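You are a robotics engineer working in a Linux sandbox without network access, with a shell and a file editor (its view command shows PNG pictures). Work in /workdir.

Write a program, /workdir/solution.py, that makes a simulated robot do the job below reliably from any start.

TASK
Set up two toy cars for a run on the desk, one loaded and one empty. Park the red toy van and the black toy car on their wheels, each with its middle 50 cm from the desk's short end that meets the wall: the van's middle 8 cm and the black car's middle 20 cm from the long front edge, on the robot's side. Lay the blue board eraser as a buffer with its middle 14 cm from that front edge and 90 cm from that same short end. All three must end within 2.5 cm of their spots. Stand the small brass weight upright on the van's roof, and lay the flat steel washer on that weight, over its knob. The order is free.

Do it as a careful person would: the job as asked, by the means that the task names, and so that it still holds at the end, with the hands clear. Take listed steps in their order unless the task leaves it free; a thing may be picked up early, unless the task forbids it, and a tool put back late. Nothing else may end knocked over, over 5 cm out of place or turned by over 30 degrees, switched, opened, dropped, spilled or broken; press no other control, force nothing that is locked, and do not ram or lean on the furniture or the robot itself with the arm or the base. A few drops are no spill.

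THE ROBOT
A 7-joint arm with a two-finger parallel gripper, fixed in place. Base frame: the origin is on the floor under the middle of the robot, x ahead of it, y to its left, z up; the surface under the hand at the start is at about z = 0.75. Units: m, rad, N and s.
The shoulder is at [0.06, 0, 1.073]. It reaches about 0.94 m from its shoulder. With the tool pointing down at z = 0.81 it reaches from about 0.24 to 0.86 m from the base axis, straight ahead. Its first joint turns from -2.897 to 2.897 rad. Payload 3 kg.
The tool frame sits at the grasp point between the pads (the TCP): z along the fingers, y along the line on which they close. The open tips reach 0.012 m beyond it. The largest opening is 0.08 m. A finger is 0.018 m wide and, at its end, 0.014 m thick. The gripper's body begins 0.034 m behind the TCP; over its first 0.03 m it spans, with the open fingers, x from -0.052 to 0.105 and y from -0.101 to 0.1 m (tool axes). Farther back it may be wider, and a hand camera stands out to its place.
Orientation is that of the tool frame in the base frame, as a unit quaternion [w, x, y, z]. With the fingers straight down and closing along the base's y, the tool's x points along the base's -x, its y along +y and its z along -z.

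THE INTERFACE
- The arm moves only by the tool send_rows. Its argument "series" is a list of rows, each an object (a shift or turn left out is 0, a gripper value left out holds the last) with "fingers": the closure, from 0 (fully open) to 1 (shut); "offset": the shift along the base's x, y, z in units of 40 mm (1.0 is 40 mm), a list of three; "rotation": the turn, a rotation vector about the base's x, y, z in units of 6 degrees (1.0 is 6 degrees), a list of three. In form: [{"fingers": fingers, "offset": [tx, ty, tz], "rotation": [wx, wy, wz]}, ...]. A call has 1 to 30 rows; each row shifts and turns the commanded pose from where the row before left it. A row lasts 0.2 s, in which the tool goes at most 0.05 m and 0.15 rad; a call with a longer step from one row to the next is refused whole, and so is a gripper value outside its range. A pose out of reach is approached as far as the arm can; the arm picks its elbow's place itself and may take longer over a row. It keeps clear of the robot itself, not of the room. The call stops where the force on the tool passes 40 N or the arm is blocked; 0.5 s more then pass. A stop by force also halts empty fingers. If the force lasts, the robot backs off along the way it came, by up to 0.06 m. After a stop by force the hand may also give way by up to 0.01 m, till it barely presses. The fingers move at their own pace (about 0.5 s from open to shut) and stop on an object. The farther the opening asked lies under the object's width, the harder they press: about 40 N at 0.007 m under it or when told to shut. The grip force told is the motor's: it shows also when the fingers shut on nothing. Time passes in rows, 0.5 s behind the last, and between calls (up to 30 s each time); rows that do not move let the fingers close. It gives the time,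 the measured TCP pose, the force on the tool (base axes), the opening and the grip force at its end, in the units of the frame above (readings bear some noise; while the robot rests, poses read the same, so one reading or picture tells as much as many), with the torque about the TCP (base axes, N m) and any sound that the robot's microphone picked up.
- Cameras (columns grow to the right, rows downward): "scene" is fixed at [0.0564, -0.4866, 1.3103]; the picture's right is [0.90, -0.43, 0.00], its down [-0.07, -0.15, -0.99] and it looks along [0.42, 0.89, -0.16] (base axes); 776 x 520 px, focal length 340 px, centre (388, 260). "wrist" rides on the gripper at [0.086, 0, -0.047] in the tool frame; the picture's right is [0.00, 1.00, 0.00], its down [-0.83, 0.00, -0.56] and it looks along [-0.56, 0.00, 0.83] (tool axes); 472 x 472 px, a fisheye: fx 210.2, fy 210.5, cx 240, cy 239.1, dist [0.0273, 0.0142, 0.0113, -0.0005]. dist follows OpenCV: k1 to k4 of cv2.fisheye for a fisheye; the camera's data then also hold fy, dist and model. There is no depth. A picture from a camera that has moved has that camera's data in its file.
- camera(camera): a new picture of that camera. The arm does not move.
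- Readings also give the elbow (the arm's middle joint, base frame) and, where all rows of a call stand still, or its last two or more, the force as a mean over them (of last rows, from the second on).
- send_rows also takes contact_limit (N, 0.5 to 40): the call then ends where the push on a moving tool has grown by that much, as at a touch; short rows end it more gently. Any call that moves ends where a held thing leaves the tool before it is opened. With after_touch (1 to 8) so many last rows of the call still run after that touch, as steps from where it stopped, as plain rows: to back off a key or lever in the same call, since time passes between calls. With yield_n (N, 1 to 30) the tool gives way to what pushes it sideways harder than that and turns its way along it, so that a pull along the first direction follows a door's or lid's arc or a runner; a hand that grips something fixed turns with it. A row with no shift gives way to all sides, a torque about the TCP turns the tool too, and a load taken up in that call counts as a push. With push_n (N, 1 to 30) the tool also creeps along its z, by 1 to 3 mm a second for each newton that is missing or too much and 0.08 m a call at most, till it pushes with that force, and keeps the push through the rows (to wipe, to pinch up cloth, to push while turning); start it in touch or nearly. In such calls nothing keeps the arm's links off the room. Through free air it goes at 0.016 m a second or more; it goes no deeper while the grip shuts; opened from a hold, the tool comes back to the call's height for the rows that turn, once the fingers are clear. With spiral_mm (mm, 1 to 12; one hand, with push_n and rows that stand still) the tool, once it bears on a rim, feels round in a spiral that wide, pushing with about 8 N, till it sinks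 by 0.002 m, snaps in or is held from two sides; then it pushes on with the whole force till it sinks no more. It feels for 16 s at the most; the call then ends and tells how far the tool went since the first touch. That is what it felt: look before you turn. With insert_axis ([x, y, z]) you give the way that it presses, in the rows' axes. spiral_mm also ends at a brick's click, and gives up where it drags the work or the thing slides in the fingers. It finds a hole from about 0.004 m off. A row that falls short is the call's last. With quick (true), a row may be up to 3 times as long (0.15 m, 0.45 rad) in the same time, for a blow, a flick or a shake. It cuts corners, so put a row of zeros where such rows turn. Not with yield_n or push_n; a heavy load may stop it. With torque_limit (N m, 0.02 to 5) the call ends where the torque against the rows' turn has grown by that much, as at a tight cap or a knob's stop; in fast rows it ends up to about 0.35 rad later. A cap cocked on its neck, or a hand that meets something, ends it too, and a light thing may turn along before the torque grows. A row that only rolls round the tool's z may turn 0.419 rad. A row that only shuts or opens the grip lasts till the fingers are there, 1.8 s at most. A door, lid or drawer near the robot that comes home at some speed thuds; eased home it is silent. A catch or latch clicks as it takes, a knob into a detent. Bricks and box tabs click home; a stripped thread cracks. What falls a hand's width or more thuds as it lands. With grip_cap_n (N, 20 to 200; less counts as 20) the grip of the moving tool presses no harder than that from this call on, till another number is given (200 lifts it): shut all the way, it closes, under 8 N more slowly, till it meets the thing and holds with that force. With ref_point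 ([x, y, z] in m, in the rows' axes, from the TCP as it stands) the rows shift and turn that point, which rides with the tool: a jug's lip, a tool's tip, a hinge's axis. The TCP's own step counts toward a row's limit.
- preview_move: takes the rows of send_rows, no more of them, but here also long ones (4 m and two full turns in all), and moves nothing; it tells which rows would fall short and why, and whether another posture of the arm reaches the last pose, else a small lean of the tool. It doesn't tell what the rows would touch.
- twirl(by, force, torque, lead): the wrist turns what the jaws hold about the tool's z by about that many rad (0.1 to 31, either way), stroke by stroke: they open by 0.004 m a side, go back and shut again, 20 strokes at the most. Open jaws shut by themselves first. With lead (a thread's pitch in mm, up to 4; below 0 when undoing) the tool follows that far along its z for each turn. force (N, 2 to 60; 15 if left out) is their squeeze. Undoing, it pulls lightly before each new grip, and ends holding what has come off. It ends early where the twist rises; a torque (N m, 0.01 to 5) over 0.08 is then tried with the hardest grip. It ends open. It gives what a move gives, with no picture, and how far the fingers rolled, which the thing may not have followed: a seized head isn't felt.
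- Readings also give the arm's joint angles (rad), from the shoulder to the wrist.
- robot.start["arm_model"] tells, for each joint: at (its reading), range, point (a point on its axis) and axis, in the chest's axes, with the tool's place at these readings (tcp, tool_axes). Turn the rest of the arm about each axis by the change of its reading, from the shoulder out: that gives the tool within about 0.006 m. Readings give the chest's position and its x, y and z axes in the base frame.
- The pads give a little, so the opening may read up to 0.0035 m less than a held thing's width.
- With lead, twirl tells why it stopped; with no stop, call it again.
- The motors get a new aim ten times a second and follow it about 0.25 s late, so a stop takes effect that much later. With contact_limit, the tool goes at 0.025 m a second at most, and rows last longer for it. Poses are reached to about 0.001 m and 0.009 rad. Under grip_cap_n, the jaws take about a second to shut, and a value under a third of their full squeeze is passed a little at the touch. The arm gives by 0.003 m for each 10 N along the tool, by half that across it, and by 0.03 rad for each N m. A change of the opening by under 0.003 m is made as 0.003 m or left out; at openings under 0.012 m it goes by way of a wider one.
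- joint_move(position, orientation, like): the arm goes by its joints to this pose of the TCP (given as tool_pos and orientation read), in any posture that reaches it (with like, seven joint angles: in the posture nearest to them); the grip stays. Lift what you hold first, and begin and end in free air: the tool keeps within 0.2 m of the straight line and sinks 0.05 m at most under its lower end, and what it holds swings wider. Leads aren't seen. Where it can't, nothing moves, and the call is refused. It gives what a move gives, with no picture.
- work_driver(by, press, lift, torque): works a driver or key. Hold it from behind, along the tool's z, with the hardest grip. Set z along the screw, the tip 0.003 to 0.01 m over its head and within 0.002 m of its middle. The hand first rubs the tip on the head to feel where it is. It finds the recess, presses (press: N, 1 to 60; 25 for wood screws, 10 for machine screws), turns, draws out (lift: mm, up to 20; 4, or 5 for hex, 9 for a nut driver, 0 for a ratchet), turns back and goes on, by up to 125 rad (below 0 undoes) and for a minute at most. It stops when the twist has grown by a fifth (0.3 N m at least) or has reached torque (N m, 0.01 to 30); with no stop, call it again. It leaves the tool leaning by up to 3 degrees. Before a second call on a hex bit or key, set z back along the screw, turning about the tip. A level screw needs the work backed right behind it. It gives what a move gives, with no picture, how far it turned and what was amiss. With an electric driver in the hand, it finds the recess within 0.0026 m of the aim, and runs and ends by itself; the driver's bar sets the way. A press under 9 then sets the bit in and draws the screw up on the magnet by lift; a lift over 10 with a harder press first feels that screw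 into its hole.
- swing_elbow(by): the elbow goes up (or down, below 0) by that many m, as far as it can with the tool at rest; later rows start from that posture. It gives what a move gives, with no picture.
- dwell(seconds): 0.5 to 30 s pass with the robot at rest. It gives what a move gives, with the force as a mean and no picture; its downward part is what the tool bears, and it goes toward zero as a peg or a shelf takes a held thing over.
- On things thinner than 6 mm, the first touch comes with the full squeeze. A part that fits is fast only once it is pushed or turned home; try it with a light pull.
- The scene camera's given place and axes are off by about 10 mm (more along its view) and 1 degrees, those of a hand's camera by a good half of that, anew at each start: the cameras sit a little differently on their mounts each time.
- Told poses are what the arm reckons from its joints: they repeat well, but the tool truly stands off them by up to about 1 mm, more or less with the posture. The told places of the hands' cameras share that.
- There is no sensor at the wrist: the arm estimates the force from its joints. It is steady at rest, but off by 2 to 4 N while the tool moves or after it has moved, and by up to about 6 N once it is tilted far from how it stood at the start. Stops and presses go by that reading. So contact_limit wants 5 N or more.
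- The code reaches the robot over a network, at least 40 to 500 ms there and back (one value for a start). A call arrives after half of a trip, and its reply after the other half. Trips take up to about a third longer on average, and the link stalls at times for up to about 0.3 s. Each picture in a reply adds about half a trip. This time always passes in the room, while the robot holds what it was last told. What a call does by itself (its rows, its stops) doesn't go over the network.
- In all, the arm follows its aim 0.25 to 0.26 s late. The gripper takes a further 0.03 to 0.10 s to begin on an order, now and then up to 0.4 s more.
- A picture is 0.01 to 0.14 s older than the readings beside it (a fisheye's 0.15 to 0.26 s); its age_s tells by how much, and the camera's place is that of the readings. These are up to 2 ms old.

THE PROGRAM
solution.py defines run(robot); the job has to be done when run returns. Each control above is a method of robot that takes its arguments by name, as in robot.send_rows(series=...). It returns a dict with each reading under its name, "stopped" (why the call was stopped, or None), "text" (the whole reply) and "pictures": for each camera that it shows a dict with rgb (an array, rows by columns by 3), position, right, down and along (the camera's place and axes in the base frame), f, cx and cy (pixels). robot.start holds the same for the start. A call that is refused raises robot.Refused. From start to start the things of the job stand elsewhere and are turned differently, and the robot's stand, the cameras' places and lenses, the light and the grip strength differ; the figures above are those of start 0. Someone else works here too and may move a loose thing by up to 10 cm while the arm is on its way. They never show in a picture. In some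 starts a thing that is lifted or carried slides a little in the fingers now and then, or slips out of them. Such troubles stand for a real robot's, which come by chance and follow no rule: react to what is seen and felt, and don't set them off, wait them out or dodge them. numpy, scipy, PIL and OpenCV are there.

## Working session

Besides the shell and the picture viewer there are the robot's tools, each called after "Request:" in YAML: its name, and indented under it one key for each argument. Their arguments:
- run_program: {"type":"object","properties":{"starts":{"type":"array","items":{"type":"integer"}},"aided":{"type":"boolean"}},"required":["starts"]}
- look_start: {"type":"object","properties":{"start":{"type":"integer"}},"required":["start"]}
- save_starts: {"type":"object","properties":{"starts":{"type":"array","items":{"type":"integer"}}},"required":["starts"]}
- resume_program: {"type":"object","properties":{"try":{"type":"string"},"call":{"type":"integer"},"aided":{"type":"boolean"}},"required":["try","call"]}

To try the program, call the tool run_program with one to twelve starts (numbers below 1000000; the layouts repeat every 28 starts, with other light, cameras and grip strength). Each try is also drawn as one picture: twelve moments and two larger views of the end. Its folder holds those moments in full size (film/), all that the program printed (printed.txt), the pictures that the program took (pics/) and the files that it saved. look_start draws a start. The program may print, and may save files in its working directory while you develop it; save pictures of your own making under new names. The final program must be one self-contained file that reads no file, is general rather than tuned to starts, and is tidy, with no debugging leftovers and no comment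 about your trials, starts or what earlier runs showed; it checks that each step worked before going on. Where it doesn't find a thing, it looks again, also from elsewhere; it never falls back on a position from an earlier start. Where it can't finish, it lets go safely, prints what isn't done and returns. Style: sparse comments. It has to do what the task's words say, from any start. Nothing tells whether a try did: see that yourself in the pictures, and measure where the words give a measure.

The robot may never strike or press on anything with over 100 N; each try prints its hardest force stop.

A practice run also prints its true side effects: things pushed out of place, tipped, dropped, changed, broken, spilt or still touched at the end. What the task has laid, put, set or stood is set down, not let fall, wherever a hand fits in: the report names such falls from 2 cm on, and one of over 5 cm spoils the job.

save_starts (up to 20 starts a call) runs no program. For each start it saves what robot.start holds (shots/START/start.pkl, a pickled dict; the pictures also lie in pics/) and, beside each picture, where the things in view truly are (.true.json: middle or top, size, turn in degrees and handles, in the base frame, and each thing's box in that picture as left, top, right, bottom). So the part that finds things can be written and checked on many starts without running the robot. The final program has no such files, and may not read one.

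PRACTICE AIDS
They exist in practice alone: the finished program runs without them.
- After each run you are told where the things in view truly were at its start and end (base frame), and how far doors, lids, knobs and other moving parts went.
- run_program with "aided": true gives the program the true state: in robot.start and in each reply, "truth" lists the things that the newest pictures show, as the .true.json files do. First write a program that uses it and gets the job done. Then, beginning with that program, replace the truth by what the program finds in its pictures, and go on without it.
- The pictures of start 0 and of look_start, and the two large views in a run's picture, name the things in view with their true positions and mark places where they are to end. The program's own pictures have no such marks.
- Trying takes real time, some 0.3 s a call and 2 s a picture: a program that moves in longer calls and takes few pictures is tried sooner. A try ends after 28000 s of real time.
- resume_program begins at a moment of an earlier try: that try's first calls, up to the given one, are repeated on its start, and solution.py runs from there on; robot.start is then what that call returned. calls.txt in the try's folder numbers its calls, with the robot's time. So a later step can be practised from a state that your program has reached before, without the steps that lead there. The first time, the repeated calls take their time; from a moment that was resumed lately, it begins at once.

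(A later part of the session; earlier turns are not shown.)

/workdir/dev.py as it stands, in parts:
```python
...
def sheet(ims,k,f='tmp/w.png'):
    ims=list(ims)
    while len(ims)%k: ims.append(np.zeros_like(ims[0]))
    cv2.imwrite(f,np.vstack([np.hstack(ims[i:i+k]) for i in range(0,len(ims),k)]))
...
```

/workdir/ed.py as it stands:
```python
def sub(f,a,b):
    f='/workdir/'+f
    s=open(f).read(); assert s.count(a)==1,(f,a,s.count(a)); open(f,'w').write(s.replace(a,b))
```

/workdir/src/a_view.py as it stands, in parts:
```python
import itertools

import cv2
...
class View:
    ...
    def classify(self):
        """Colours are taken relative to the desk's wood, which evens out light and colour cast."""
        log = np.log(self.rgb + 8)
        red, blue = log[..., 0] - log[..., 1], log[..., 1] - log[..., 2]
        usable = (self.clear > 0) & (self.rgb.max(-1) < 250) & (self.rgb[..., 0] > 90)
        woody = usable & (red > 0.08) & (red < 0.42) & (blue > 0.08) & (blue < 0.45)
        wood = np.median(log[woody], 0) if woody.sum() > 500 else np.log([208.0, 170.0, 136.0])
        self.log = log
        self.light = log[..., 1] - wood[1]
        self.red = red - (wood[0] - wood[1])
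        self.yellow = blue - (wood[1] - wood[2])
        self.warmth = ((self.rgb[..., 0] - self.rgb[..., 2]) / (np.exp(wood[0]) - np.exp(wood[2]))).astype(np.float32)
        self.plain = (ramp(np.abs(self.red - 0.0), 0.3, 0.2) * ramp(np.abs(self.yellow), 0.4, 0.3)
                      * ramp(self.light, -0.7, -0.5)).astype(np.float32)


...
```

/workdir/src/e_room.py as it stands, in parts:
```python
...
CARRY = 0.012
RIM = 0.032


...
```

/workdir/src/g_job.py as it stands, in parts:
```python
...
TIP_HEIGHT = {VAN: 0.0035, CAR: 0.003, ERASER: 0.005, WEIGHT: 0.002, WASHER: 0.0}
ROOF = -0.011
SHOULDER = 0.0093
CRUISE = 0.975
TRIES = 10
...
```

View /workdir/tmp/w.png

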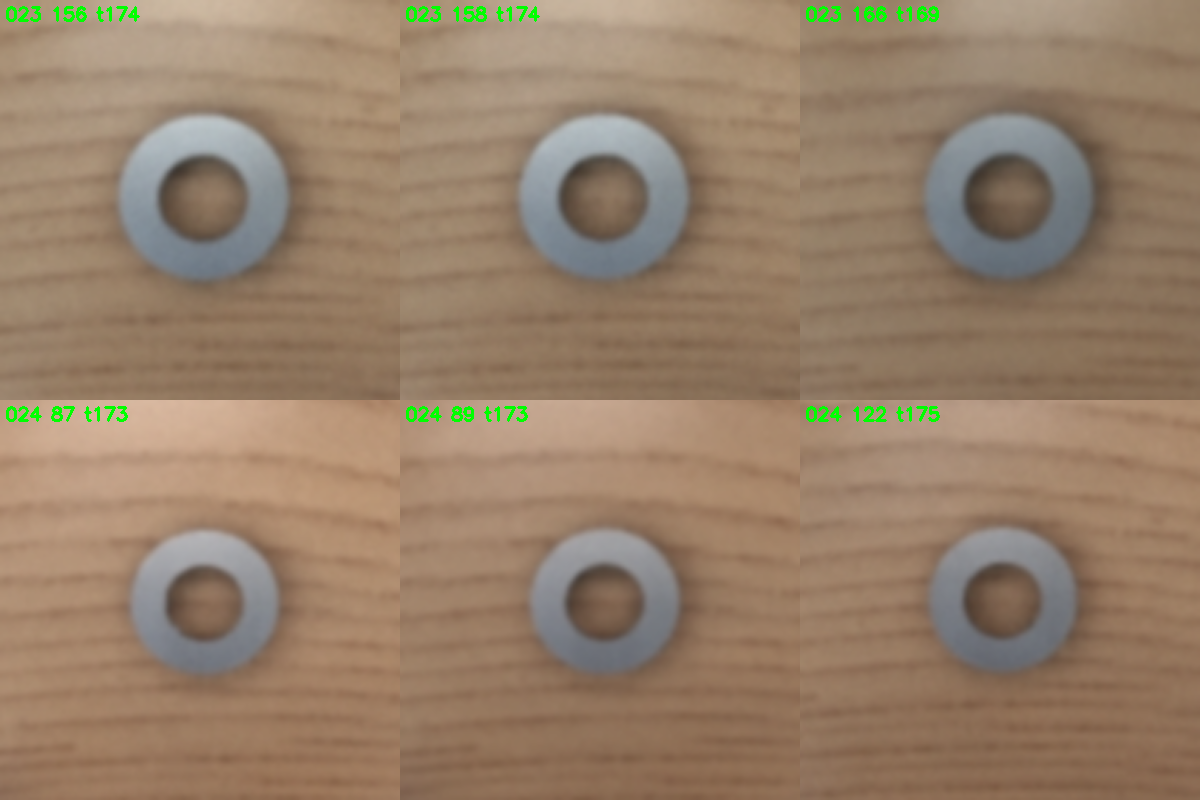

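```bash
cd /workdir && python - <<'P'
from ed import sub
sub('src/a_view.py','import itertools\n','"""Park two toy cars and an eraser on the desk, and load the van with a weight and a washer."""\nimport itertools\n')
sub('src/a_view.py','np.abs(self.red - 0.0)','np.abs(self.red)')
sub('src/g_job.py','''ROOF = -0.011
SHOULDER = 0.0093
''','''ROOF = -0.011  # from the van's middle to its roof's
SHOULDER = 0.0093  # height of the weight's body, under the knob
''')
sub('src/e_room.py','''RIM = 0.032
''','''RIM = 0.032  # width of the desk's rounded front edge
''')
P
./mk.sh && python - <<'P'
import ast,re
s=open('/workdir/solution.py').read(); t=ast.parse(s)
names=set()
for n in ast.walk(t):
    if isinstance(n,(ast.FunctionDef,ast.ClassDef)): names.add(n.name)
    if isinstance(n,ast.Name) and isinstance(n.ctx,ast.Store): names.add(n.id)
    if isinstance(n,ast.Attribute) and isinstance(n.ctx,ast.Store): names.add(n.attr)
    if isinstance(n,ast.alias): names.add(n.asname or n.name)
    if isinstance(n,ast.arg): names.add(n.arg)
print([n for n in names if len(re.findall(r'\b'+re.escape(n)+r'\b',s))<2])
for f in ast.walk(t):
    if isinstance(f,ast.FunctionDef):
        st={n.id for n in ast.walk(f) if isinstance(n,ast.Name) and isinstance(n.ctx,ast.Store)}|{a.arg for a in f.args.args}
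        ld={n.id for n in ast.walk(f) if isinstance(n,ast.Name) and isinstance(n.ctx,ast.Load)}
        u=st-ld-{'_','self'}
        if u: print(f.name,u)
print(max(map(len,s.splitlines())), [l for l in s.splitlines() if '#' in l], 'open(' in s, 'truth' in s)
P
grep -n "RIM" solution.py | cut -c1-150
```

```text
1287 lines
[]
138 ["# Convex parts about each thing's middle; -1 marks a hole.", '        # A circle suits a lying weight fairly well, too.', "RIM = 0.032  # width of the desk's rounded front edge", "ROOF = -0.011  # from the van's middle to its roof's", "SHOULDER = 0.0093  # height of the weight's body, under the knob", "# Where the camera stands for the survey: u, v and yaw from the front edge's direction.", '    # Looking', '        # The rounded edges turn dark a little inside the outline.', '    # Handling', '        # A washer on the desk is so flat that the tips have to feel for the top.', '    # The steps of the job', '        # The roof falls toward the rear, and the knob leans with it.', "        # A slide that reads the same after a fresh grip is the camera's error."] False False
517:RIM = 0.032  # width of the desk's rounded front edge
557:        clutter = ~(fuse(views, wood, self.points, TOP + 0.003, 2.0) > 0.25) & (self.v > RIM + 0.004) & (self.u > 0.04)
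1022:        return self.desk.coords(thing.xy)[1] < RIM + 0.006
1184:            price[(room.lift(tight, points) > 0) | (inside < RIM + 0.006) | (strain(tcp, yaw, tilt) > 0)] = np.inf
```

Request:
run_program:
  starts: [30,31,34,38,44,52,53,56]

```text
start 30: the program ran to its end; ended at 591 s after 234 calls; force stops 0; side effects: none; picture: runs/025_start30/film.png
truly, at the start (base frame, m): red toy van middle [0.623, 0.189, 0.764], turned 45.0 degrees; oak desk middle [0.752, 0.349, 0.375], turned 45.0 degrees; black toy car middle [0.819, 0.318, 0.762], turned -17.0 degrees; board eraser middle [0.444, 0.28, 0.764], turned 45.0 degrees; twenty gram weight middle [0.663, 0.1, 0.758], turned -132.0 degrees; washer middle [0.518, 0.285, 0.751], turned 110.0 degrees; microphone mute key middle [0.54, 0.476, 0.925], slid to -0.0 (shut 0.0, open 0.002); microphone head middle [0.54, 0.476, 0.87], turned to -0.0 degrees (shut 0.0, open 35.0); desk microphone middle [0.54, 0.476, 0.8], turned 45.0 degrees; kit leaflet middle [0.443, 0.598, 0.751], its own corners [[0.453, 0.508, 0.75], [0.531, 0.578, 0.751], [0.432, 0.688, 0.75], [0.354, 0.618, 0.75]], 100% lying open; blue toy car middle [0.649, 0.384, 0.762], turned -56.0 degrees; white bottle cap middle [0.654, 0.513, 0.76], turned 45.0 degrees; microphone cord middle [0.617, 0.61, 0.781]; top right desk drawer middle [0.472, 0.408, 0.614], slid to 0.0 (shut 0.0, open 0.4); portable drive middle [0.707, 0.3, 0.761], turned 124.0 degrees; phone home key middle [0.433, 0.716, 0.761], slid to -0.0 (shut 0.0, open 0.002)
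truly, at the end (base frame, m): red toy van middle [0.248, 0.432, 0.764], turned -45.0 degrees; oak desk middle [0.752, 0.349, 0.375], turned 45.0 degrees; black toy car middle [0.334, 0.517, 0.762], turned -45.0 degrees; board eraser middle [0.573, 0.19, 0.764], turned 45.0 degrees; twenty gram weight middle [0.238, 0.439, 0.782], turned -131.0 degrees; washer middle [0.236, 0.439, 0.785], turned 106.0 degrees; black car front right wheel middle [0.343, 0.493, 0.756], turned to -72.6 degrees (shut 0.0, open 360.0); microphone head middle [0.54, 0.476, 0.87], turned to -0.0 degrees (shut 0.0, open 35.0); kit leaflet middle [0.443, 0.598, 0.751], its own corners [[0.453, 0.508, 0.75], [0.531, 0.578, 0.751], [0.432, 0.688, 0.75], [0.354, 0.618, 0.75]], 100% lying open; desk microphone middle [0.54, 0.476, 0.8], turned 45.0 degrees; phone home key middle [0.433, 0.716, 0.761], slid to -0.0 (shut 0.0, open 0.002); open bead bag middle [0.3, 0.818, 0.759]; top right desk drawer middle [0.472, 0.408, 0.614], slid to 0.0 (shut 0.0, open 0.4); pen middle [0.489, 0.746, 0.765], turned 48.0 degrees
truly, parts that move: microphone mute key slides from 0 (shut) to 2 (open) mm: -0 at the start, -0 to -0 on the way, -0 at the end; microphone head turns from 0 (shut) to 35 (open) degrees: -0 at the start, -0 to -0 on the way, -0 at the end; top right desk drawer slides from 0 (shut) to 400 (open) mm: 0 at the start, 0 to 0 on the way, 0 at the end; phone home key slides from 0 (shut) to 2 (open) mm: -0 at the start, -0 to -0 on the way, -0 at the end; top left desk drawer slides from 0 (shut) to 400 (open) mm: 0 at the start, 0 to 0 on the way, 0 at the end; monitor screen turns from 0 (shut) to 15 (open) degrees: -0 at the start, -0 to -0 on the way, -0 at the end; red van rear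 left wheel turns from 0 (shut) to 360 (open) degrees: 0 at the start, -98.7 to 0 on the way, -98.7 at the end; monitor power key slides from 0 (shut) to 2 (open) mm: -0 at the start, -0 to -0 on the way, -0 at the end
black car: it slipped from the fingers
Done.

start 31: the program ran to its end; ended at 519 s after 251 calls; force stops 0; side effects: none; picture: runs/025_start31/film.png
truly, at the start (base frame, m): red toy van middle [0.556, 0.085, 0.764], turned 45.0 degrees; oak desk middle [0.752, 0.278, 0.375], turned 45.0 degrees; black toy car middle [0.792, 0.247, 0.762], turned -17.0 degrees; board eraser middle [0.512, 0.163, 0.764], turned 45.0 degrees; twenty gram weight middle [0.481, 0.085, 0.758], turned -55.0 degrees; washer middle [0.663, -0.049, 0.751], turned 169.0 degrees
truly, at the end (base frame, m): red toy van middle [0.248, 0.36, 0.764], turned -45.0 degrees; oak desk middle [0.752, 0.278, 0.375], turned 45.0 degrees; black toy car middle [0.334, 0.445, 0.762], turned -45.0 degrees; board eraser middle [0.572, 0.118, 0.764], turned 45.0 degrees; twenty gram weight middle [0.239, 0.367, 0.782], turned -54.0 degrees; washer middle [0.238, 0.367, 0.785], turned 168.0 degrees; microphone mute key middle [0.54, 0.405, 0.925], slid to -0.0 (shut 0.0, open 0.002); microphone head middle [0.54, 0.405, 0.87], turned to -0.0 degrees (shut 0.0, open 35.0); kit leaflet middle [0.443, 0.528, 0.751], its own corners [[0.453, 0.437, 0.75], [0.531, 0.508, 0.751], [0.432, 0.618, 0.75], [0.354, 0.547, 0.75]], 100% lying open; desk microphone middle [0.54, 0.405, 0.8], turned 45.0 degrees; open bead bag middle [0.3, 0.747, 0.759]; top right desk drawer middle [0.472, 0.338, 0.614], slid to 0.0 (shut 0.0, open 0.4); pen middle [0.489, 0.675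, 0.765], turned 48.0 degrees
truly, parts that move: microphone mute key slides from 0 (shut) to 2 (open) mm: -0 at the start, -0 to -0 on the way, -0 at the end; top left desk drawer slides from 0 (shut) to 400 (open) mm: 0 at the start, 0 to 0 on the way, 0 at the end; microphone head turns from 0 (shut) to 35 (open) degrees: -0 at the start, -0 to -0 on the way, -0 at the end; phone home key slides from 0 (shut) to 2 (open) mm: -0 at the start, -0 to -0 on the way, -0 at the end; monitor screen turns from 0 (shut) to 15 (open) degrees: -0 at the start, -0 to -0 on the way, -0 at the end; top right desk drawer slides from 0 (shut) to 400 (open) mm: 0 at the start, 0 to 0 on the way, 0 at the end; red van front left wheel turns from 0 (shut) to 360 (open) degrees: 0 at the start, -4.4 to 0 on the way, -4.4 at the end; red van rear left wheel turns from 0 (shut) to 360 (open) degrees: 0 at the start, -3.5 to 0.7 on the way, -3.5 at the end
washer: the fingers did not get the washer
Done.

start 34: the program ran to its end; ended at 605 s after 262 calls; force stops 0; side effects: none; picture: runs/025_start34/film.png
truly, at the start (base frame, m): red toy van middle [0.633, 0.19, 0.764], turned 45.0 degrees; oak desk middle [0.752, 0.349, 0.375], turned 45.0 degrees; black toy car middle [0.792, 0.318, 0.762], turned -17.0 degrees; board eraser middle [0.344, 0.373, 0.764], turned 45.0 degrees; twenty gram weight middle [0.479, 0.251, 0.758], turned -103.0 degrees; washer middle [0.509, 0.087, 0.751], turned -126.0 degrees; microphone mute key middle [0.54, 0.476, 0.925], slid to -0.0 (shut 0.0, open 0.002); microphone head middle [0.54, 0.476, 0.87], turned to -0.0 degrees (shut 0.0, open 35.0); kit leaflet middle [0.443, 0.598, 0.751], its own corners [[0.453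, 0.508, 0.75], [0.531, 0.578, 0.751], [0.432, 0.688, 0.75], [0.354, 0.618, 0.75]], 100% lying open; desk microphone middle [0.54, 0.476, 0.8], turned 45.0 degrees; microphone cord middle [0.617, 0.61, 0.781]; pen middle [0.489, 0.746, 0.765], turned 48.0 degrees; blue toy car middle [0.649, 0.384, 0.762], turned -56.0 degrees; white bottle cap middle [0.654, 0.513, 0.76], turned 45.0 degrees
truly, at the end (base frame, m): red toy van middle [0.249, 0.432, 0.764], turned -45.0 degrees; oak desk middle [0.752, 0.349, 0.375], turned 45.0 degrees; black toy car middle [0.335, 0.515, 0.762], turned -45.0 degrees; board eraser middle [0.575, 0.19, 0.764], turned 45.0 degrees; twenty gram weight middle [0.24, 0.44, 0.782], turned -103.0 degrees; washer middle [0.239, 0.437, 0.785], turned -125.0 degrees; black car front right wheel middle [0.344, 0.491, 0.756], turned to 2.9 degrees (shut 0.0, open 360.0); microphone head middle [0.54, 0.476, 0.87], turned to -0.0 degrees (shut 0.0, open 35.0); kit leaflet middle [0.443, 0.598, 0.751], its own corners [[0.453, 0.508, 0.75], [0.531, 0.578, 0.751], [0.432, 0.688, 0.75], [0.354, 0.618, 0.75]], 100% lying open; desk microphone middle [0.54, 0.476, 0.8], turned 45.0 degrees; phone home key middle [0.433, 0.716, 0.761], slid to -0.0 (shut 0.0, open 0.002); open bead bag middle [0.3, 0.818, 0.759]; top right desk drawer middle [0.472, 0.408, 0.614], slid to 0.0 (shut 0.0, open 0.4); pen middle [0.489, 0.746, 0.765], turned 48.0 degrees
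truly, parts that move: microphone mute key slides from 0 (shut) to 2 (open) mm: -0 at the start, -0 to -0 on the way, -0 at the end; microphone head turns from 0 (shut) to 35 (open) degrees: -0 at the start, -0 to -0 on the way, -0 at the end; top left desk drawer slides from 0 (shut) to 400 (open) mm: 0 at the start, 0 to 0 on the way, 0 at the end; phone home key slides from 0 (shut) to 2 (open) mm: -0 at the start, -0 to -0 on the way, -0 at the end; monitor screen turns from 0 (shut) to 15 (open) degrees: -0 at the start, -0 to -0 on the way, -0 at the end; top right desk drawer slides from 0 (shut) to 400 (open) mm: 0 at the start, 0 to 0 on the way, 0 at the end; red van rear left wheel turns from 0 (shut) to 360 (open) degrees: 0 at the start, -14.4 to 0.2 on the way, -14.4 at the end; monitor power key slides from 0 (shut) to 2 (open) mm: -0 at the start, -0 to -0 on the way, -0 at the end
Done.

start 38: the program ran to its end; ended at 546 s after 243 calls; force stops 0; side effects: none; picture: runs/025_start38/film.png
truly, at the start (base frame, m): red toy van middle [0.636, 0.266, 0.764], turned 45.0 degrees; oak desk middle [0.752, 0.42, 0.375], turned 45.0 degrees; black toy car middle [0.817, 0.392, 0.762], turned -17.0 degrees; board eraser middle [0.536, 0.361, 0.764], turned 45.0 degrees; twenty gram weight middle [0.321, 0.47, 0.758], turned 45.0 degrees; washer middle [0.548, 0.134, 0.751], turned -15.0 degrees; microphone mute key middle [0.54, 0.547, 0.925], slid to -0.0 (shut 0.0, open 0.002); microphone head middle [0.54, 0.547, 0.87], turned to -0.0 degrees (shut 0.0, open 35.0); desk microphone middle [0.54, 0.547, 0.8], turned 45.0 degrees; blue toy car middle [0.649, 0.455, 0.762], turned -56.0 degrees; kit leaflet middle [0.443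, 0.669, 0.751], its own corners [[0.453, 0.579, 0.75], [0.531, 0.649, 0.751], [0.432, 0.759, 0.75], [0.354, 0.689, 0.75]], 100% lying open; portable drive middle [0.706, 0.371, 0.761], turned 124.0 degrees; white bottle cap middle [0.654, 0.583, 0.76], turned 45.0 degrees; top right desk drawer middle [0.472, 0.479, 0.614], slid to 0.0 (shut 0.0, open 0.4); microphone cord middle [0.617, 0.681, 0.781]; paper scrap middle [0.663, 0.663, 0.751], its own corners [[0.644, 0.632, 0.751], [0.698, 0.657, 0.751], [0.681, 0.693, 0.751], [0.627, 0.668, 0.75]], 100% lying open
truly, at the end (base frame, m): red toy van middle [0.249, 0.501, 0.764], turned -45.0 degrees; oak desk middle [0.752, 0.42, 0.375], turned 45.0 degrees; black toy car middle [0.335, 0.585, 0.762], turned -45.0 degrees; board eraser middle [0.574, 0.26, 0.764], turned 45.0 degrees; twenty gram weight middle [0.24, 0.508, 0.782], turned 60.0 degrees; washer middle [0.238, 0.508, 0.785], turned -20.0 degrees; black car front right wheel middle [0.344, 0.562, 0.756], turned to -4.0 degrees (shut 0.0, open 360.0); microphone head middle [0.54, 0.547, 0.87], turned to -0.0 degrees (shut 0.0, open 35.0); kit leaflet middle [0.443, 0.669, 0.751], its own corners [[0.453, 0.579, 0.75], [0.531, 0.649, 0.751], [0.432, 0.759, 0.75], [0.354, 0.689, 0.75]], 100% lying open; desk microphone middle [0.54, 0.547, 0.8], turned 45.0 degrees; phone home key middle [0.433, 0.786, 0.761], slid to -0.0 (shut 0.0, open 0.002); open bead bag middle [0.3, 0.889, 0.759]; top right desk drawer middle [0.472, 0.479, 0.614], slid to 0.0 (shut 0.0, open 0.4); pen middle [0.489, 0.817, 0.765], turned 48.0 degrees
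truly, parts that move: microphone mute key slides from 0 (shut) to 2 (open) mm: -0 at the start, -0 to -0 on the way, -0 at the end; microphone head turns from 0 (shut) to 35 (open) degrees: -0 at the start, -0 to -0 on the way, -0 at the end; top right desk drawer slides from 0 (shut) to 400 (open) mm: 0 at the start, 0 to 0 on the way, 0 at the end; phone home key slides from 0 (shut) to 2 (open) mm: -0 at the start, -0 to -0 on the way, -0 at the end; top left desk drawer slides from 0 (shut) to 400 (open) mm: 0 at the start, 0 to 0 on the way, 0 at the end; monitor screen turns from 0 (shut) to 15 (open) degrees: -0 at the start, -0 to -0 on the way, -0 at the end; red van rear left wheel turns from 0 (shut) to 360 (open) degrees: 0 at the start, -2.6 to 0 on the way, -2.6 at the end; red van front left wheel turns from 0 (shut) to 360 (open) degrees: 0 at the start, -7.7 to 0 on the way, -5.4 at the end
Done.

start 44: the program ran to its end; ended at 473 s after 232 calls; force stops 0; side effects: none; picture: runs/025_start44/film.png
truly, at the start (base frame, m): red toy van middle [0.617, 0.219, 0.764], turned 45.0 degrees; oak desk middle [0.787, 0.384, 0.375], turned 45.0 degrees; black toy car middle [0.827, 0.354, 0.762], turned -17.0 degrees; board eraser middle [0.545, 0.361, 0.764], turned 45.0 degrees; twenty gram weight middle [0.537, 0.264, 0.758], turned -133.0 degrees; washer middle [0.514, 0.286, 0.751], turned 32.0 degrees; soft measuring tape middle [0.847, -0.062, 0.757], its own corners [[0.821, -0.083, 0.751], [1.049, -0.266, 0.75], [1.062, -0.256, 0.75], [0.82, -0.083, 0.767]], 57% lying open
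truly, at the end (base frame, m): red toy van middle [0.284, 0.466, 0.764], turned -46.0 degrees; oak desk middle [0.787, 0.384, 0.375], turned 45.0 degrees; black toy car middle [0.37, 0.551, 0.762], turned -46.0 degrees; board eraser middle [0.609, 0.224, 0.764], turned 44.0 degrees; twenty gram weight middle [0.276, 0.476, 0.782], turned -42.0 degrees; washer middle [0.276, 0.476, 0.785], turned 33.0 degrees; microphone mute key middle [0.575, 0.511, 0.925], slid to -0.0 (shut 0.0, open 0.002); microphone head middle [0.575, 0.511, 0.87], turned to -0.0 degrees (shut 0.0, open 35.0); kit leaflet middle [0.478, 0.634, 0.751], its own corners [[0.489, 0.543, 0.75], [0.567, 0.614, 0.751], [0.467, 0.724, 0.75], [0.389, 0.653, 0.75]], 100% lying open; desk microphone middle [0.575, 0.511, 0.8], turned 45.0 degrees; phone home key middle [0.468, 0.751, 0.761], slid to -0.0 (shut 0.0, open 0.002); open bead bag middle [0.335, 0.853, 0.759]; top right desk drawer middle [0.508, 0.444, 0.614], slid to 0.0 (shut 0.0, open 0.4); pen middle [0.524, 0.781, 0.765], turned 48.0 degrees
truly, parts that move: microphone mute key slides from 0 (shut) to 2 (open) mm: -0 at the start, -0 to -0 on the way, -0 at the end; microphone head turns from 0 (shut) to 35 (open) degrees: -0 at the start, -0 to -0 on the way, -0 at the end; top left desk drawer slides from 0 (shut) to 400 (open) mm: 0 at the start, 0 to 0 on the way, 0 at the end; phone home key slides from 0 (shut) to 2 (open) mm: -0 at the start, -0 to -0 on the way, -0 at the end; top right desk drawer slides from 0 (shut) to 400 (open) mm: 0 at the start, 0 to 0 on the way, 0 at the end; red van rear left wheel turns from 0 (shut) to 360 (open) degrees: 0 at the start, 0 to 2.2 on the way, 1.5 at the end; red van front left wheel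 turns from 0 (shut) to 360 (open) degrees: 0 at the start, 0 to 1.6 on the way, 1 at the end; monitor power key slides from 0 (shut) to 2 (open) mm: -0 at the start, -0 to -0 on the way, -0 at the end
eraser: the eraser has moved
Done.

start 52: the program ran to its end; ended at 532 s after 210 calls; force stops 0; side effects: none; picture: runs/025_start52/film.png
truly, at the start (base frame, m): red toy van middle [0.587, 0.16, 0.764], turned 45.0 degrees; oak desk middle [0.752, 0.349, 0.375], turned 45.0 degrees; black toy car middle [0.792, 0.318, 0.762], turned -17.0 degrees; board eraser middle [0.355, 0.317, 0.764], turned 45.0 degrees; twenty gram weight middle [0.501, 0.33, 0.758], turned 62.0 degrees; washer middle [0.55, 0.078, 0.751], turned -76.0 degrees; microphone mute key middle [0.54, 0.476, 0.925], slid to -0.0 (shut 0.0, open 0.002); portable drive middle [0.706, 0.3, 0.761], turned 124.0 degrees; microphone head middle [0.54, 0.476, 0.87], turned to -0.0 degrees (shut 0.0, open 35.0); blue toy car middle [0.649, 0.384, 0.762], turned -56.0 degrees
truly, at the end (base frame, m): red toy van middle [0.248, 0.433, 0.764], turned -45.0 degrees; oak desk middle [0.752, 0.349, 0.375], turned 45.0 degrees; black toy car middle [0.335, 0.516, 0.762], turned -45.0 degrees; board eraser middle [0.573, 0.189, 0.764], turned 45.0 degrees; twenty gram weight middle [0.238, 0.441, 0.782], turned 62.0 degrees; washer middle [0.237, 0.44, 0.785], turned -74.0 degrees; black car front right wheel middle [0.344, 0.492, 0.756], turned to 3.1 degrees (shut 0.0, open 360.0); microphone mute key middle [0.54, 0.476, 0.925], slid to -0.0 (shut 0.0, open 0.002); microphone head middle [0.54, 0.476, 0.87], turned to -0.0 degrees (shut 0.0, open 35.0); kit leaflet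 middle [0.443, 0.598, 0.751], its own corners [[0.453, 0.508, 0.75], [0.531, 0.578, 0.751], [0.432, 0.688, 0.75], [0.354, 0.618, 0.75]], 100% lying open; desk microphone middle [0.54, 0.476, 0.8], turned 45.0 degrees; phone home key middle [0.433, 0.716, 0.761], slid to -0.0 (shut 0.0, open 0.002); open bead bag middle [0.3, 0.818, 0.759]; top right desk drawer middle [0.472, 0.408, 0.614], slid to 0.0 (shut 0.0, open 0.4); pen middle [0.489, 0.746, 0.765], turned 48.0 degrees
truly, parts that move: microphone mute key slides from 0 (shut) to 2 (open) mm: -0 at the start, -0 to -0 on the way, -0 at the end; microphone head turns from 0 (shut) to 35 (open) degrees: -0 at the start, -0 to -0 on the way, -0 at the end; top left desk drawer slides from 0 (shut) to 400 (open) mm: 0 at the start, 0 to 0 on the way, 0 at the end; phone home key slides from 0 (shut) to 2 (open) mm: -0 at the start, -0 to -0 on the way, -0 at the end; monitor screen turns from 0 (shut) to 15 (open) degrees: -0 at the start, -0 to -0 on the way, -0 at the end; top right desk drawer slides from 0 (shut) to 400 (open) mm: 0 at the start, 0 to 0 on the way, 0 at the end; red van rear left wheel turns from 0 (shut) to 360 (open) degrees: 0 at the start, -10.2 to 0.3 on the way, -10.2 at the end; red van front left wheel turns from 0 (shut) to 360 (open) degrees: 0 at the start, -10.1 to 0.3 on the way, -10.1 at the end
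Done.

start 53: the program ran to its end; ended at 463 s after 213 calls; force stops 0; side effects: none; picture: runs/025_start53/film.png
truly, at the start (base frame, m): red toy van middle [0.49, 0.112, 0.764], turned 45.0 degrees; oak desk middle [0.681, 0.349, 0.375], turned 45.0 degrees; black toy car middle [0.721, 0.318, 0.762], turned -17.0 degrees; board eraser middle [0.417, 0.195, 0.764], turned 45.0 degrees; twenty gram weight middle [0.257, 0.351, 0.758], turned -38.0 degrees; washer middle [0.604, 0.018, 0.751], turned 5.0 degrees; microphone mute key middle [0.469, 0.476, 0.925], slid to -0.0 (shut 0.0, open 0.002); microphone head middle [0.469, 0.476, 0.87], turned to -0.0 degrees (shut 0.0, open 35.0); portable drive middle [0.636, 0.3, 0.761], turned 124.0 degrees; blue toy car middle [0.578, 0.384, 0.762], turned -56.0 degrees; desk microphone middle [0.469, 0.476, 0.8], turned 45.0 degrees; white bottle cap middle [0.583, 0.513, 0.76], turned 45.0 degrees
truly, at the end (base frame, m): red toy van middle [0.18, 0.431, 0.764], turned -45.0 degrees; oak desk middle [0.681, 0.349, 0.375], turned 45.0 degrees; black toy car middle [0.263, 0.517, 0.762], turned -45.0 degrees; board eraser middle [0.493, 0.182, 0.764], turned 44.0 degrees; twenty gram weight middle [0.171, 0.441, 0.782], turned -37.0 degrees; washer middle [0.169, 0.441, 0.785], turned 34.0 degrees; microphone head middle [0.469, 0.476, 0.87], turned to -0.0 degrees (shut 0.0, open 35.0); kit leaflet middle [0.372, 0.598, 0.751], its own corners [[0.383, 0.508, 0.75], [0.461, 0.578, 0.751], [0.362, 0.688, 0.75], [0.284, 0.618, 0.75]], 100% lying open; desk microphone middle [0.469, 0.476, 0.8], turned 45.0 degrees; phone home key middle [0.362, 0.716, 0.761], slid to -0.0 (shut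 0.0, open 0.002); open bead bag middle [0.229, 0.818, 0.759]; top right desk drawer middle [0.402, 0.408, 0.614], slid to 0.0 (shut 0.0, open 0.4); pen middle [0.418, 0.746, 0.765], turned 48.0 degrees
truly, parts that move: microphone mute key slides from 0 (shut) to 2 (open) mm: -0 at the start, -0 to -0 on the way, -0 at the end; microphone head turns from 0 (shut) to 35 (open) degrees: -0 at the start, -0 to -0 on the way, -0 at the end; phone home key slides from 0 (shut) to 2 (open) mm: -0 at the start, -0 to -0 on the way, -0 at the end; top left desk drawer slides from 0 (shut) to 400 (open) mm: 0 at the start, 0 to 0 on the way, 0 at the end; monitor screen turns from 0 (shut) to 15 (open) degrees: -0 at the start, -0 to -0 on the way, -0 at the end; top right desk drawer slides from 0 (shut) to 400 (open) mm: 0 at the start, 0 to 0 on the way, 0 at the end; red van front left wheel turns from 0 (shut) to 360 (open) degrees: 0 at the start, 0 to 22.2 on the way, 22.2 at the end; red van rear left wheel turns from 0 (shut) to 360 (open) degrees: 0 at the start, 0 to 23.2 on the way, 23.2 at the end
Done.

start 56: the program ran to its end; ended at 466 s after 218 calls; force stops 0; side effects: none; picture: runs/025_start56/film.png
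truly, at the start (base frame, m): red toy van middle [0.663, 0.165, 0.764], turned 45.0 degrees; oak desk middle [0.787, 0.314, 0.375], turned 45.0 degrees; black toy car middle [0.833, 0.303, 0.762], turned -17.0 degrees; board eraser middle [0.54, 0.136, 0.764], turned 45.0 degrees; twenty gram weight middle [0.575, 0.04, 0.758], turned 24.0 degrees; washer middle [0.719, -0.035, 0.751], turned -76.0 degrees; microphone mute key middle [0.575, 0.441, 0.925], slid to -0.0 (shut 0.0, open 0.002); microphone head middle [0.575, 0.441, 0.87], turned to -0.0 degrees (shut 0.0, open 35.0); portable drive middle [0.742, 0.265, 0.761], turned 124.0 degrees; blue toy car middle [0.684, 0.349, 0.762], turned -56.0 degrees; desk microphone middle [0.575, 0.441, 0.8], turned 45.0 degrees
truly, at the end (base frame, m): red toy van middle [0.283, 0.396, 0.764], turned -45.0 degrees; oak desk middle [0.787, 0.314, 0.375], turned 45.0 degrees; black toy car middle [0.369, 0.478, 0.762], turned -45.0 degrees; board eraser middle [0.608, 0.153, 0.764], turned 45.0 degrees; twenty gram weight middle [0.274, 0.403, 0.782], turned 24.0 degrees; washer middle [0.274, 0.404, 0.785], turned -31.0 degrees; black car front right wheel middle [0.379, 0.454, 0.756], turned to -2.2 degrees (shut 0.0, open 360.0); microphone head middle [0.575, 0.441, 0.87], turned to -0.0 degrees (shut 0.0, open 35.0); kit leaflet middle [0.478, 0.563, 0.751], its own corners [[0.489, 0.473, 0.75], [0.567, 0.543, 0.751], [0.467, 0.653, 0.75], [0.389, 0.583, 0.75]], 100% lying open; desk microphone middle [0.575, 0.441, 0.8], turned 45.0 degrees; phone home key middle [0.468, 0.68, 0.761], slid to -0.0 (shut 0.0, open 0.002); open bead bag middle [0.335, 0.783, 0.759]; top right desk drawer middle [0.508, 0.373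, 0.614], slid to 0.0 (shut 0.0, open 0.4); pen middle [0.524, 0.711, 0.765], turned 48.0 degrees
truly, parts that move: microphone mute key slides from 0 (shut) to 2 (open) mm: -0 at the start, -0 to -0 on the way, -0 at the end; microphone head turns from 0 (shut) to 35 (open) degrees: -0 at the start, -0 to -0 on the way, -0 at the end; top left desk drawer slides from 0 (shut) to 400 (open) mm: 0 at the start, 0 to 0 on the way, 0 at the end; phone home key slides from 0 (shut) to 2 (open) mm: -0 at the start, -0 to -0 on the way, -0 at the end; monitor screen turns from 0 (shut) to 15 (open) degrees: -0 at the start, -0 to -0 on the way, -0 at the end; top right desk drawer slides from 0 (shut) to 400 (open) mm: 0 at the start, 0 to 0 on the way, 0 at the end; red van rear left wheel turns from 0 (shut) to 360 (open) degrees: 0 at the start, -10.4 to 0 on the way, -10.4 at the end; monitor power key slides from 0 (shut) to 2 (open) mm: -0 at the start, -0 to -0 on the way, -0 at the end
Done.
```

```bash
cd /workdir && cp solution.py good_025.py && ls runs/025_start31/pics | grep -c png; sed -n '165,215p' runs/025_start31/calls.txt | cut -c1-170; ls runs/025_start31/pics | grep png | tail -22 | tr '\n' ' '
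```

```text
51
165 341.9 s send_rows
166 342.0 s camera
167 344.2 s send_rows
168 345.4 s send_rows
169 347.6 s send_rows
170 348.8 s send_rows
171 353.8 s send_rows
172 354.8 s send_rows
173 357.0 s send_rows
174 359.2 s send_rows
175 360.8 s send_rows
176 362.7 s send_rows
177 363.9 s send_rows
178 364.0 s camera
179 366.4 s send_rows
180 370.6 s send_rows
181 370.7 s camera
182 371.7 s send_rows
183 376.5 s send_rows
184 377.4 s swing_elbow
185 377.5 s camera
186 379.9 s send_rows
187 382.5 s send_rows
188 382.6 s camera
189 384.9 s send_rows
190 387.3 s send_rows
191 387.4 s camera
192 390.0 s send_rows
193 392.6 s send_rows
194 392.7 s camera
195 394.9 s send_rows
196 396.1 s send_rows
197 398.3 s send_rows
198 399.6 s send_rows
199 404.6 s send_rows
200 405.6 s send_rows
201 407.4 s send_rows
202 408.9 s send_rows
203 415.5 s send_rows
204 422.1 s send_rows
205 428.7 s send_rows
206 429.9 s send_rows
207 430.0 s camera
208 431.3 s send_rows
209 432.3 s send_rows
210 433.3 s send_rows
211 434.3 s send_rows
212 435.3 s send_rows
213 436.3 s send_rows
214 439.9 s send_rows
215 441.3 s send_rows
163_wrist.png 166_wrist.png 169_wrist.png 189_wrist.png 194_wrist.png 198_wrist.png 211_wrist.png 214_wrist.png 219_wrist.png 222_wrist.png 225_wrist.png 228_wrist.png 243_wrist.png 258_wrist.png 261_wrist.png 264_wrist.png 270_wrist.png 274_wrist.png 277_wrist.png 281_wrist.png 284_wrist.png 287_wrist.png 
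```

```bash
cd /workdir && cat > tmp/v2.py <<'E'
import sys,glob,cv2,numpy as np
sys.path.insert(0,'.')
from dev import sheet
fs=sorted(glob.glob('runs/%s/pics/*wrist.png'%sys.argv[1]))
calls=[l.split()[0] for l in open('runs/%s/calls.txt'%sys.argv[1]) if l.strip().endswith('camera')]
off=len(fs)-len(calls)
ims=[]
for c,f in zip(calls,fs[off:]):
    if int(sys.argv[2])<=int(c)<=int(sys.argv[3]):
        im=cv2.resize(cv2.imread(f),(330,330),interpolation=cv2.INTER_AREA); cv2.putText(im,c,(5,20),0,0.7,(0,255,0),2); ims.append(im)
sheet(ims,4)
E
python tmp/v2.py 025_start31 160 195
```

```text
(no output)
```

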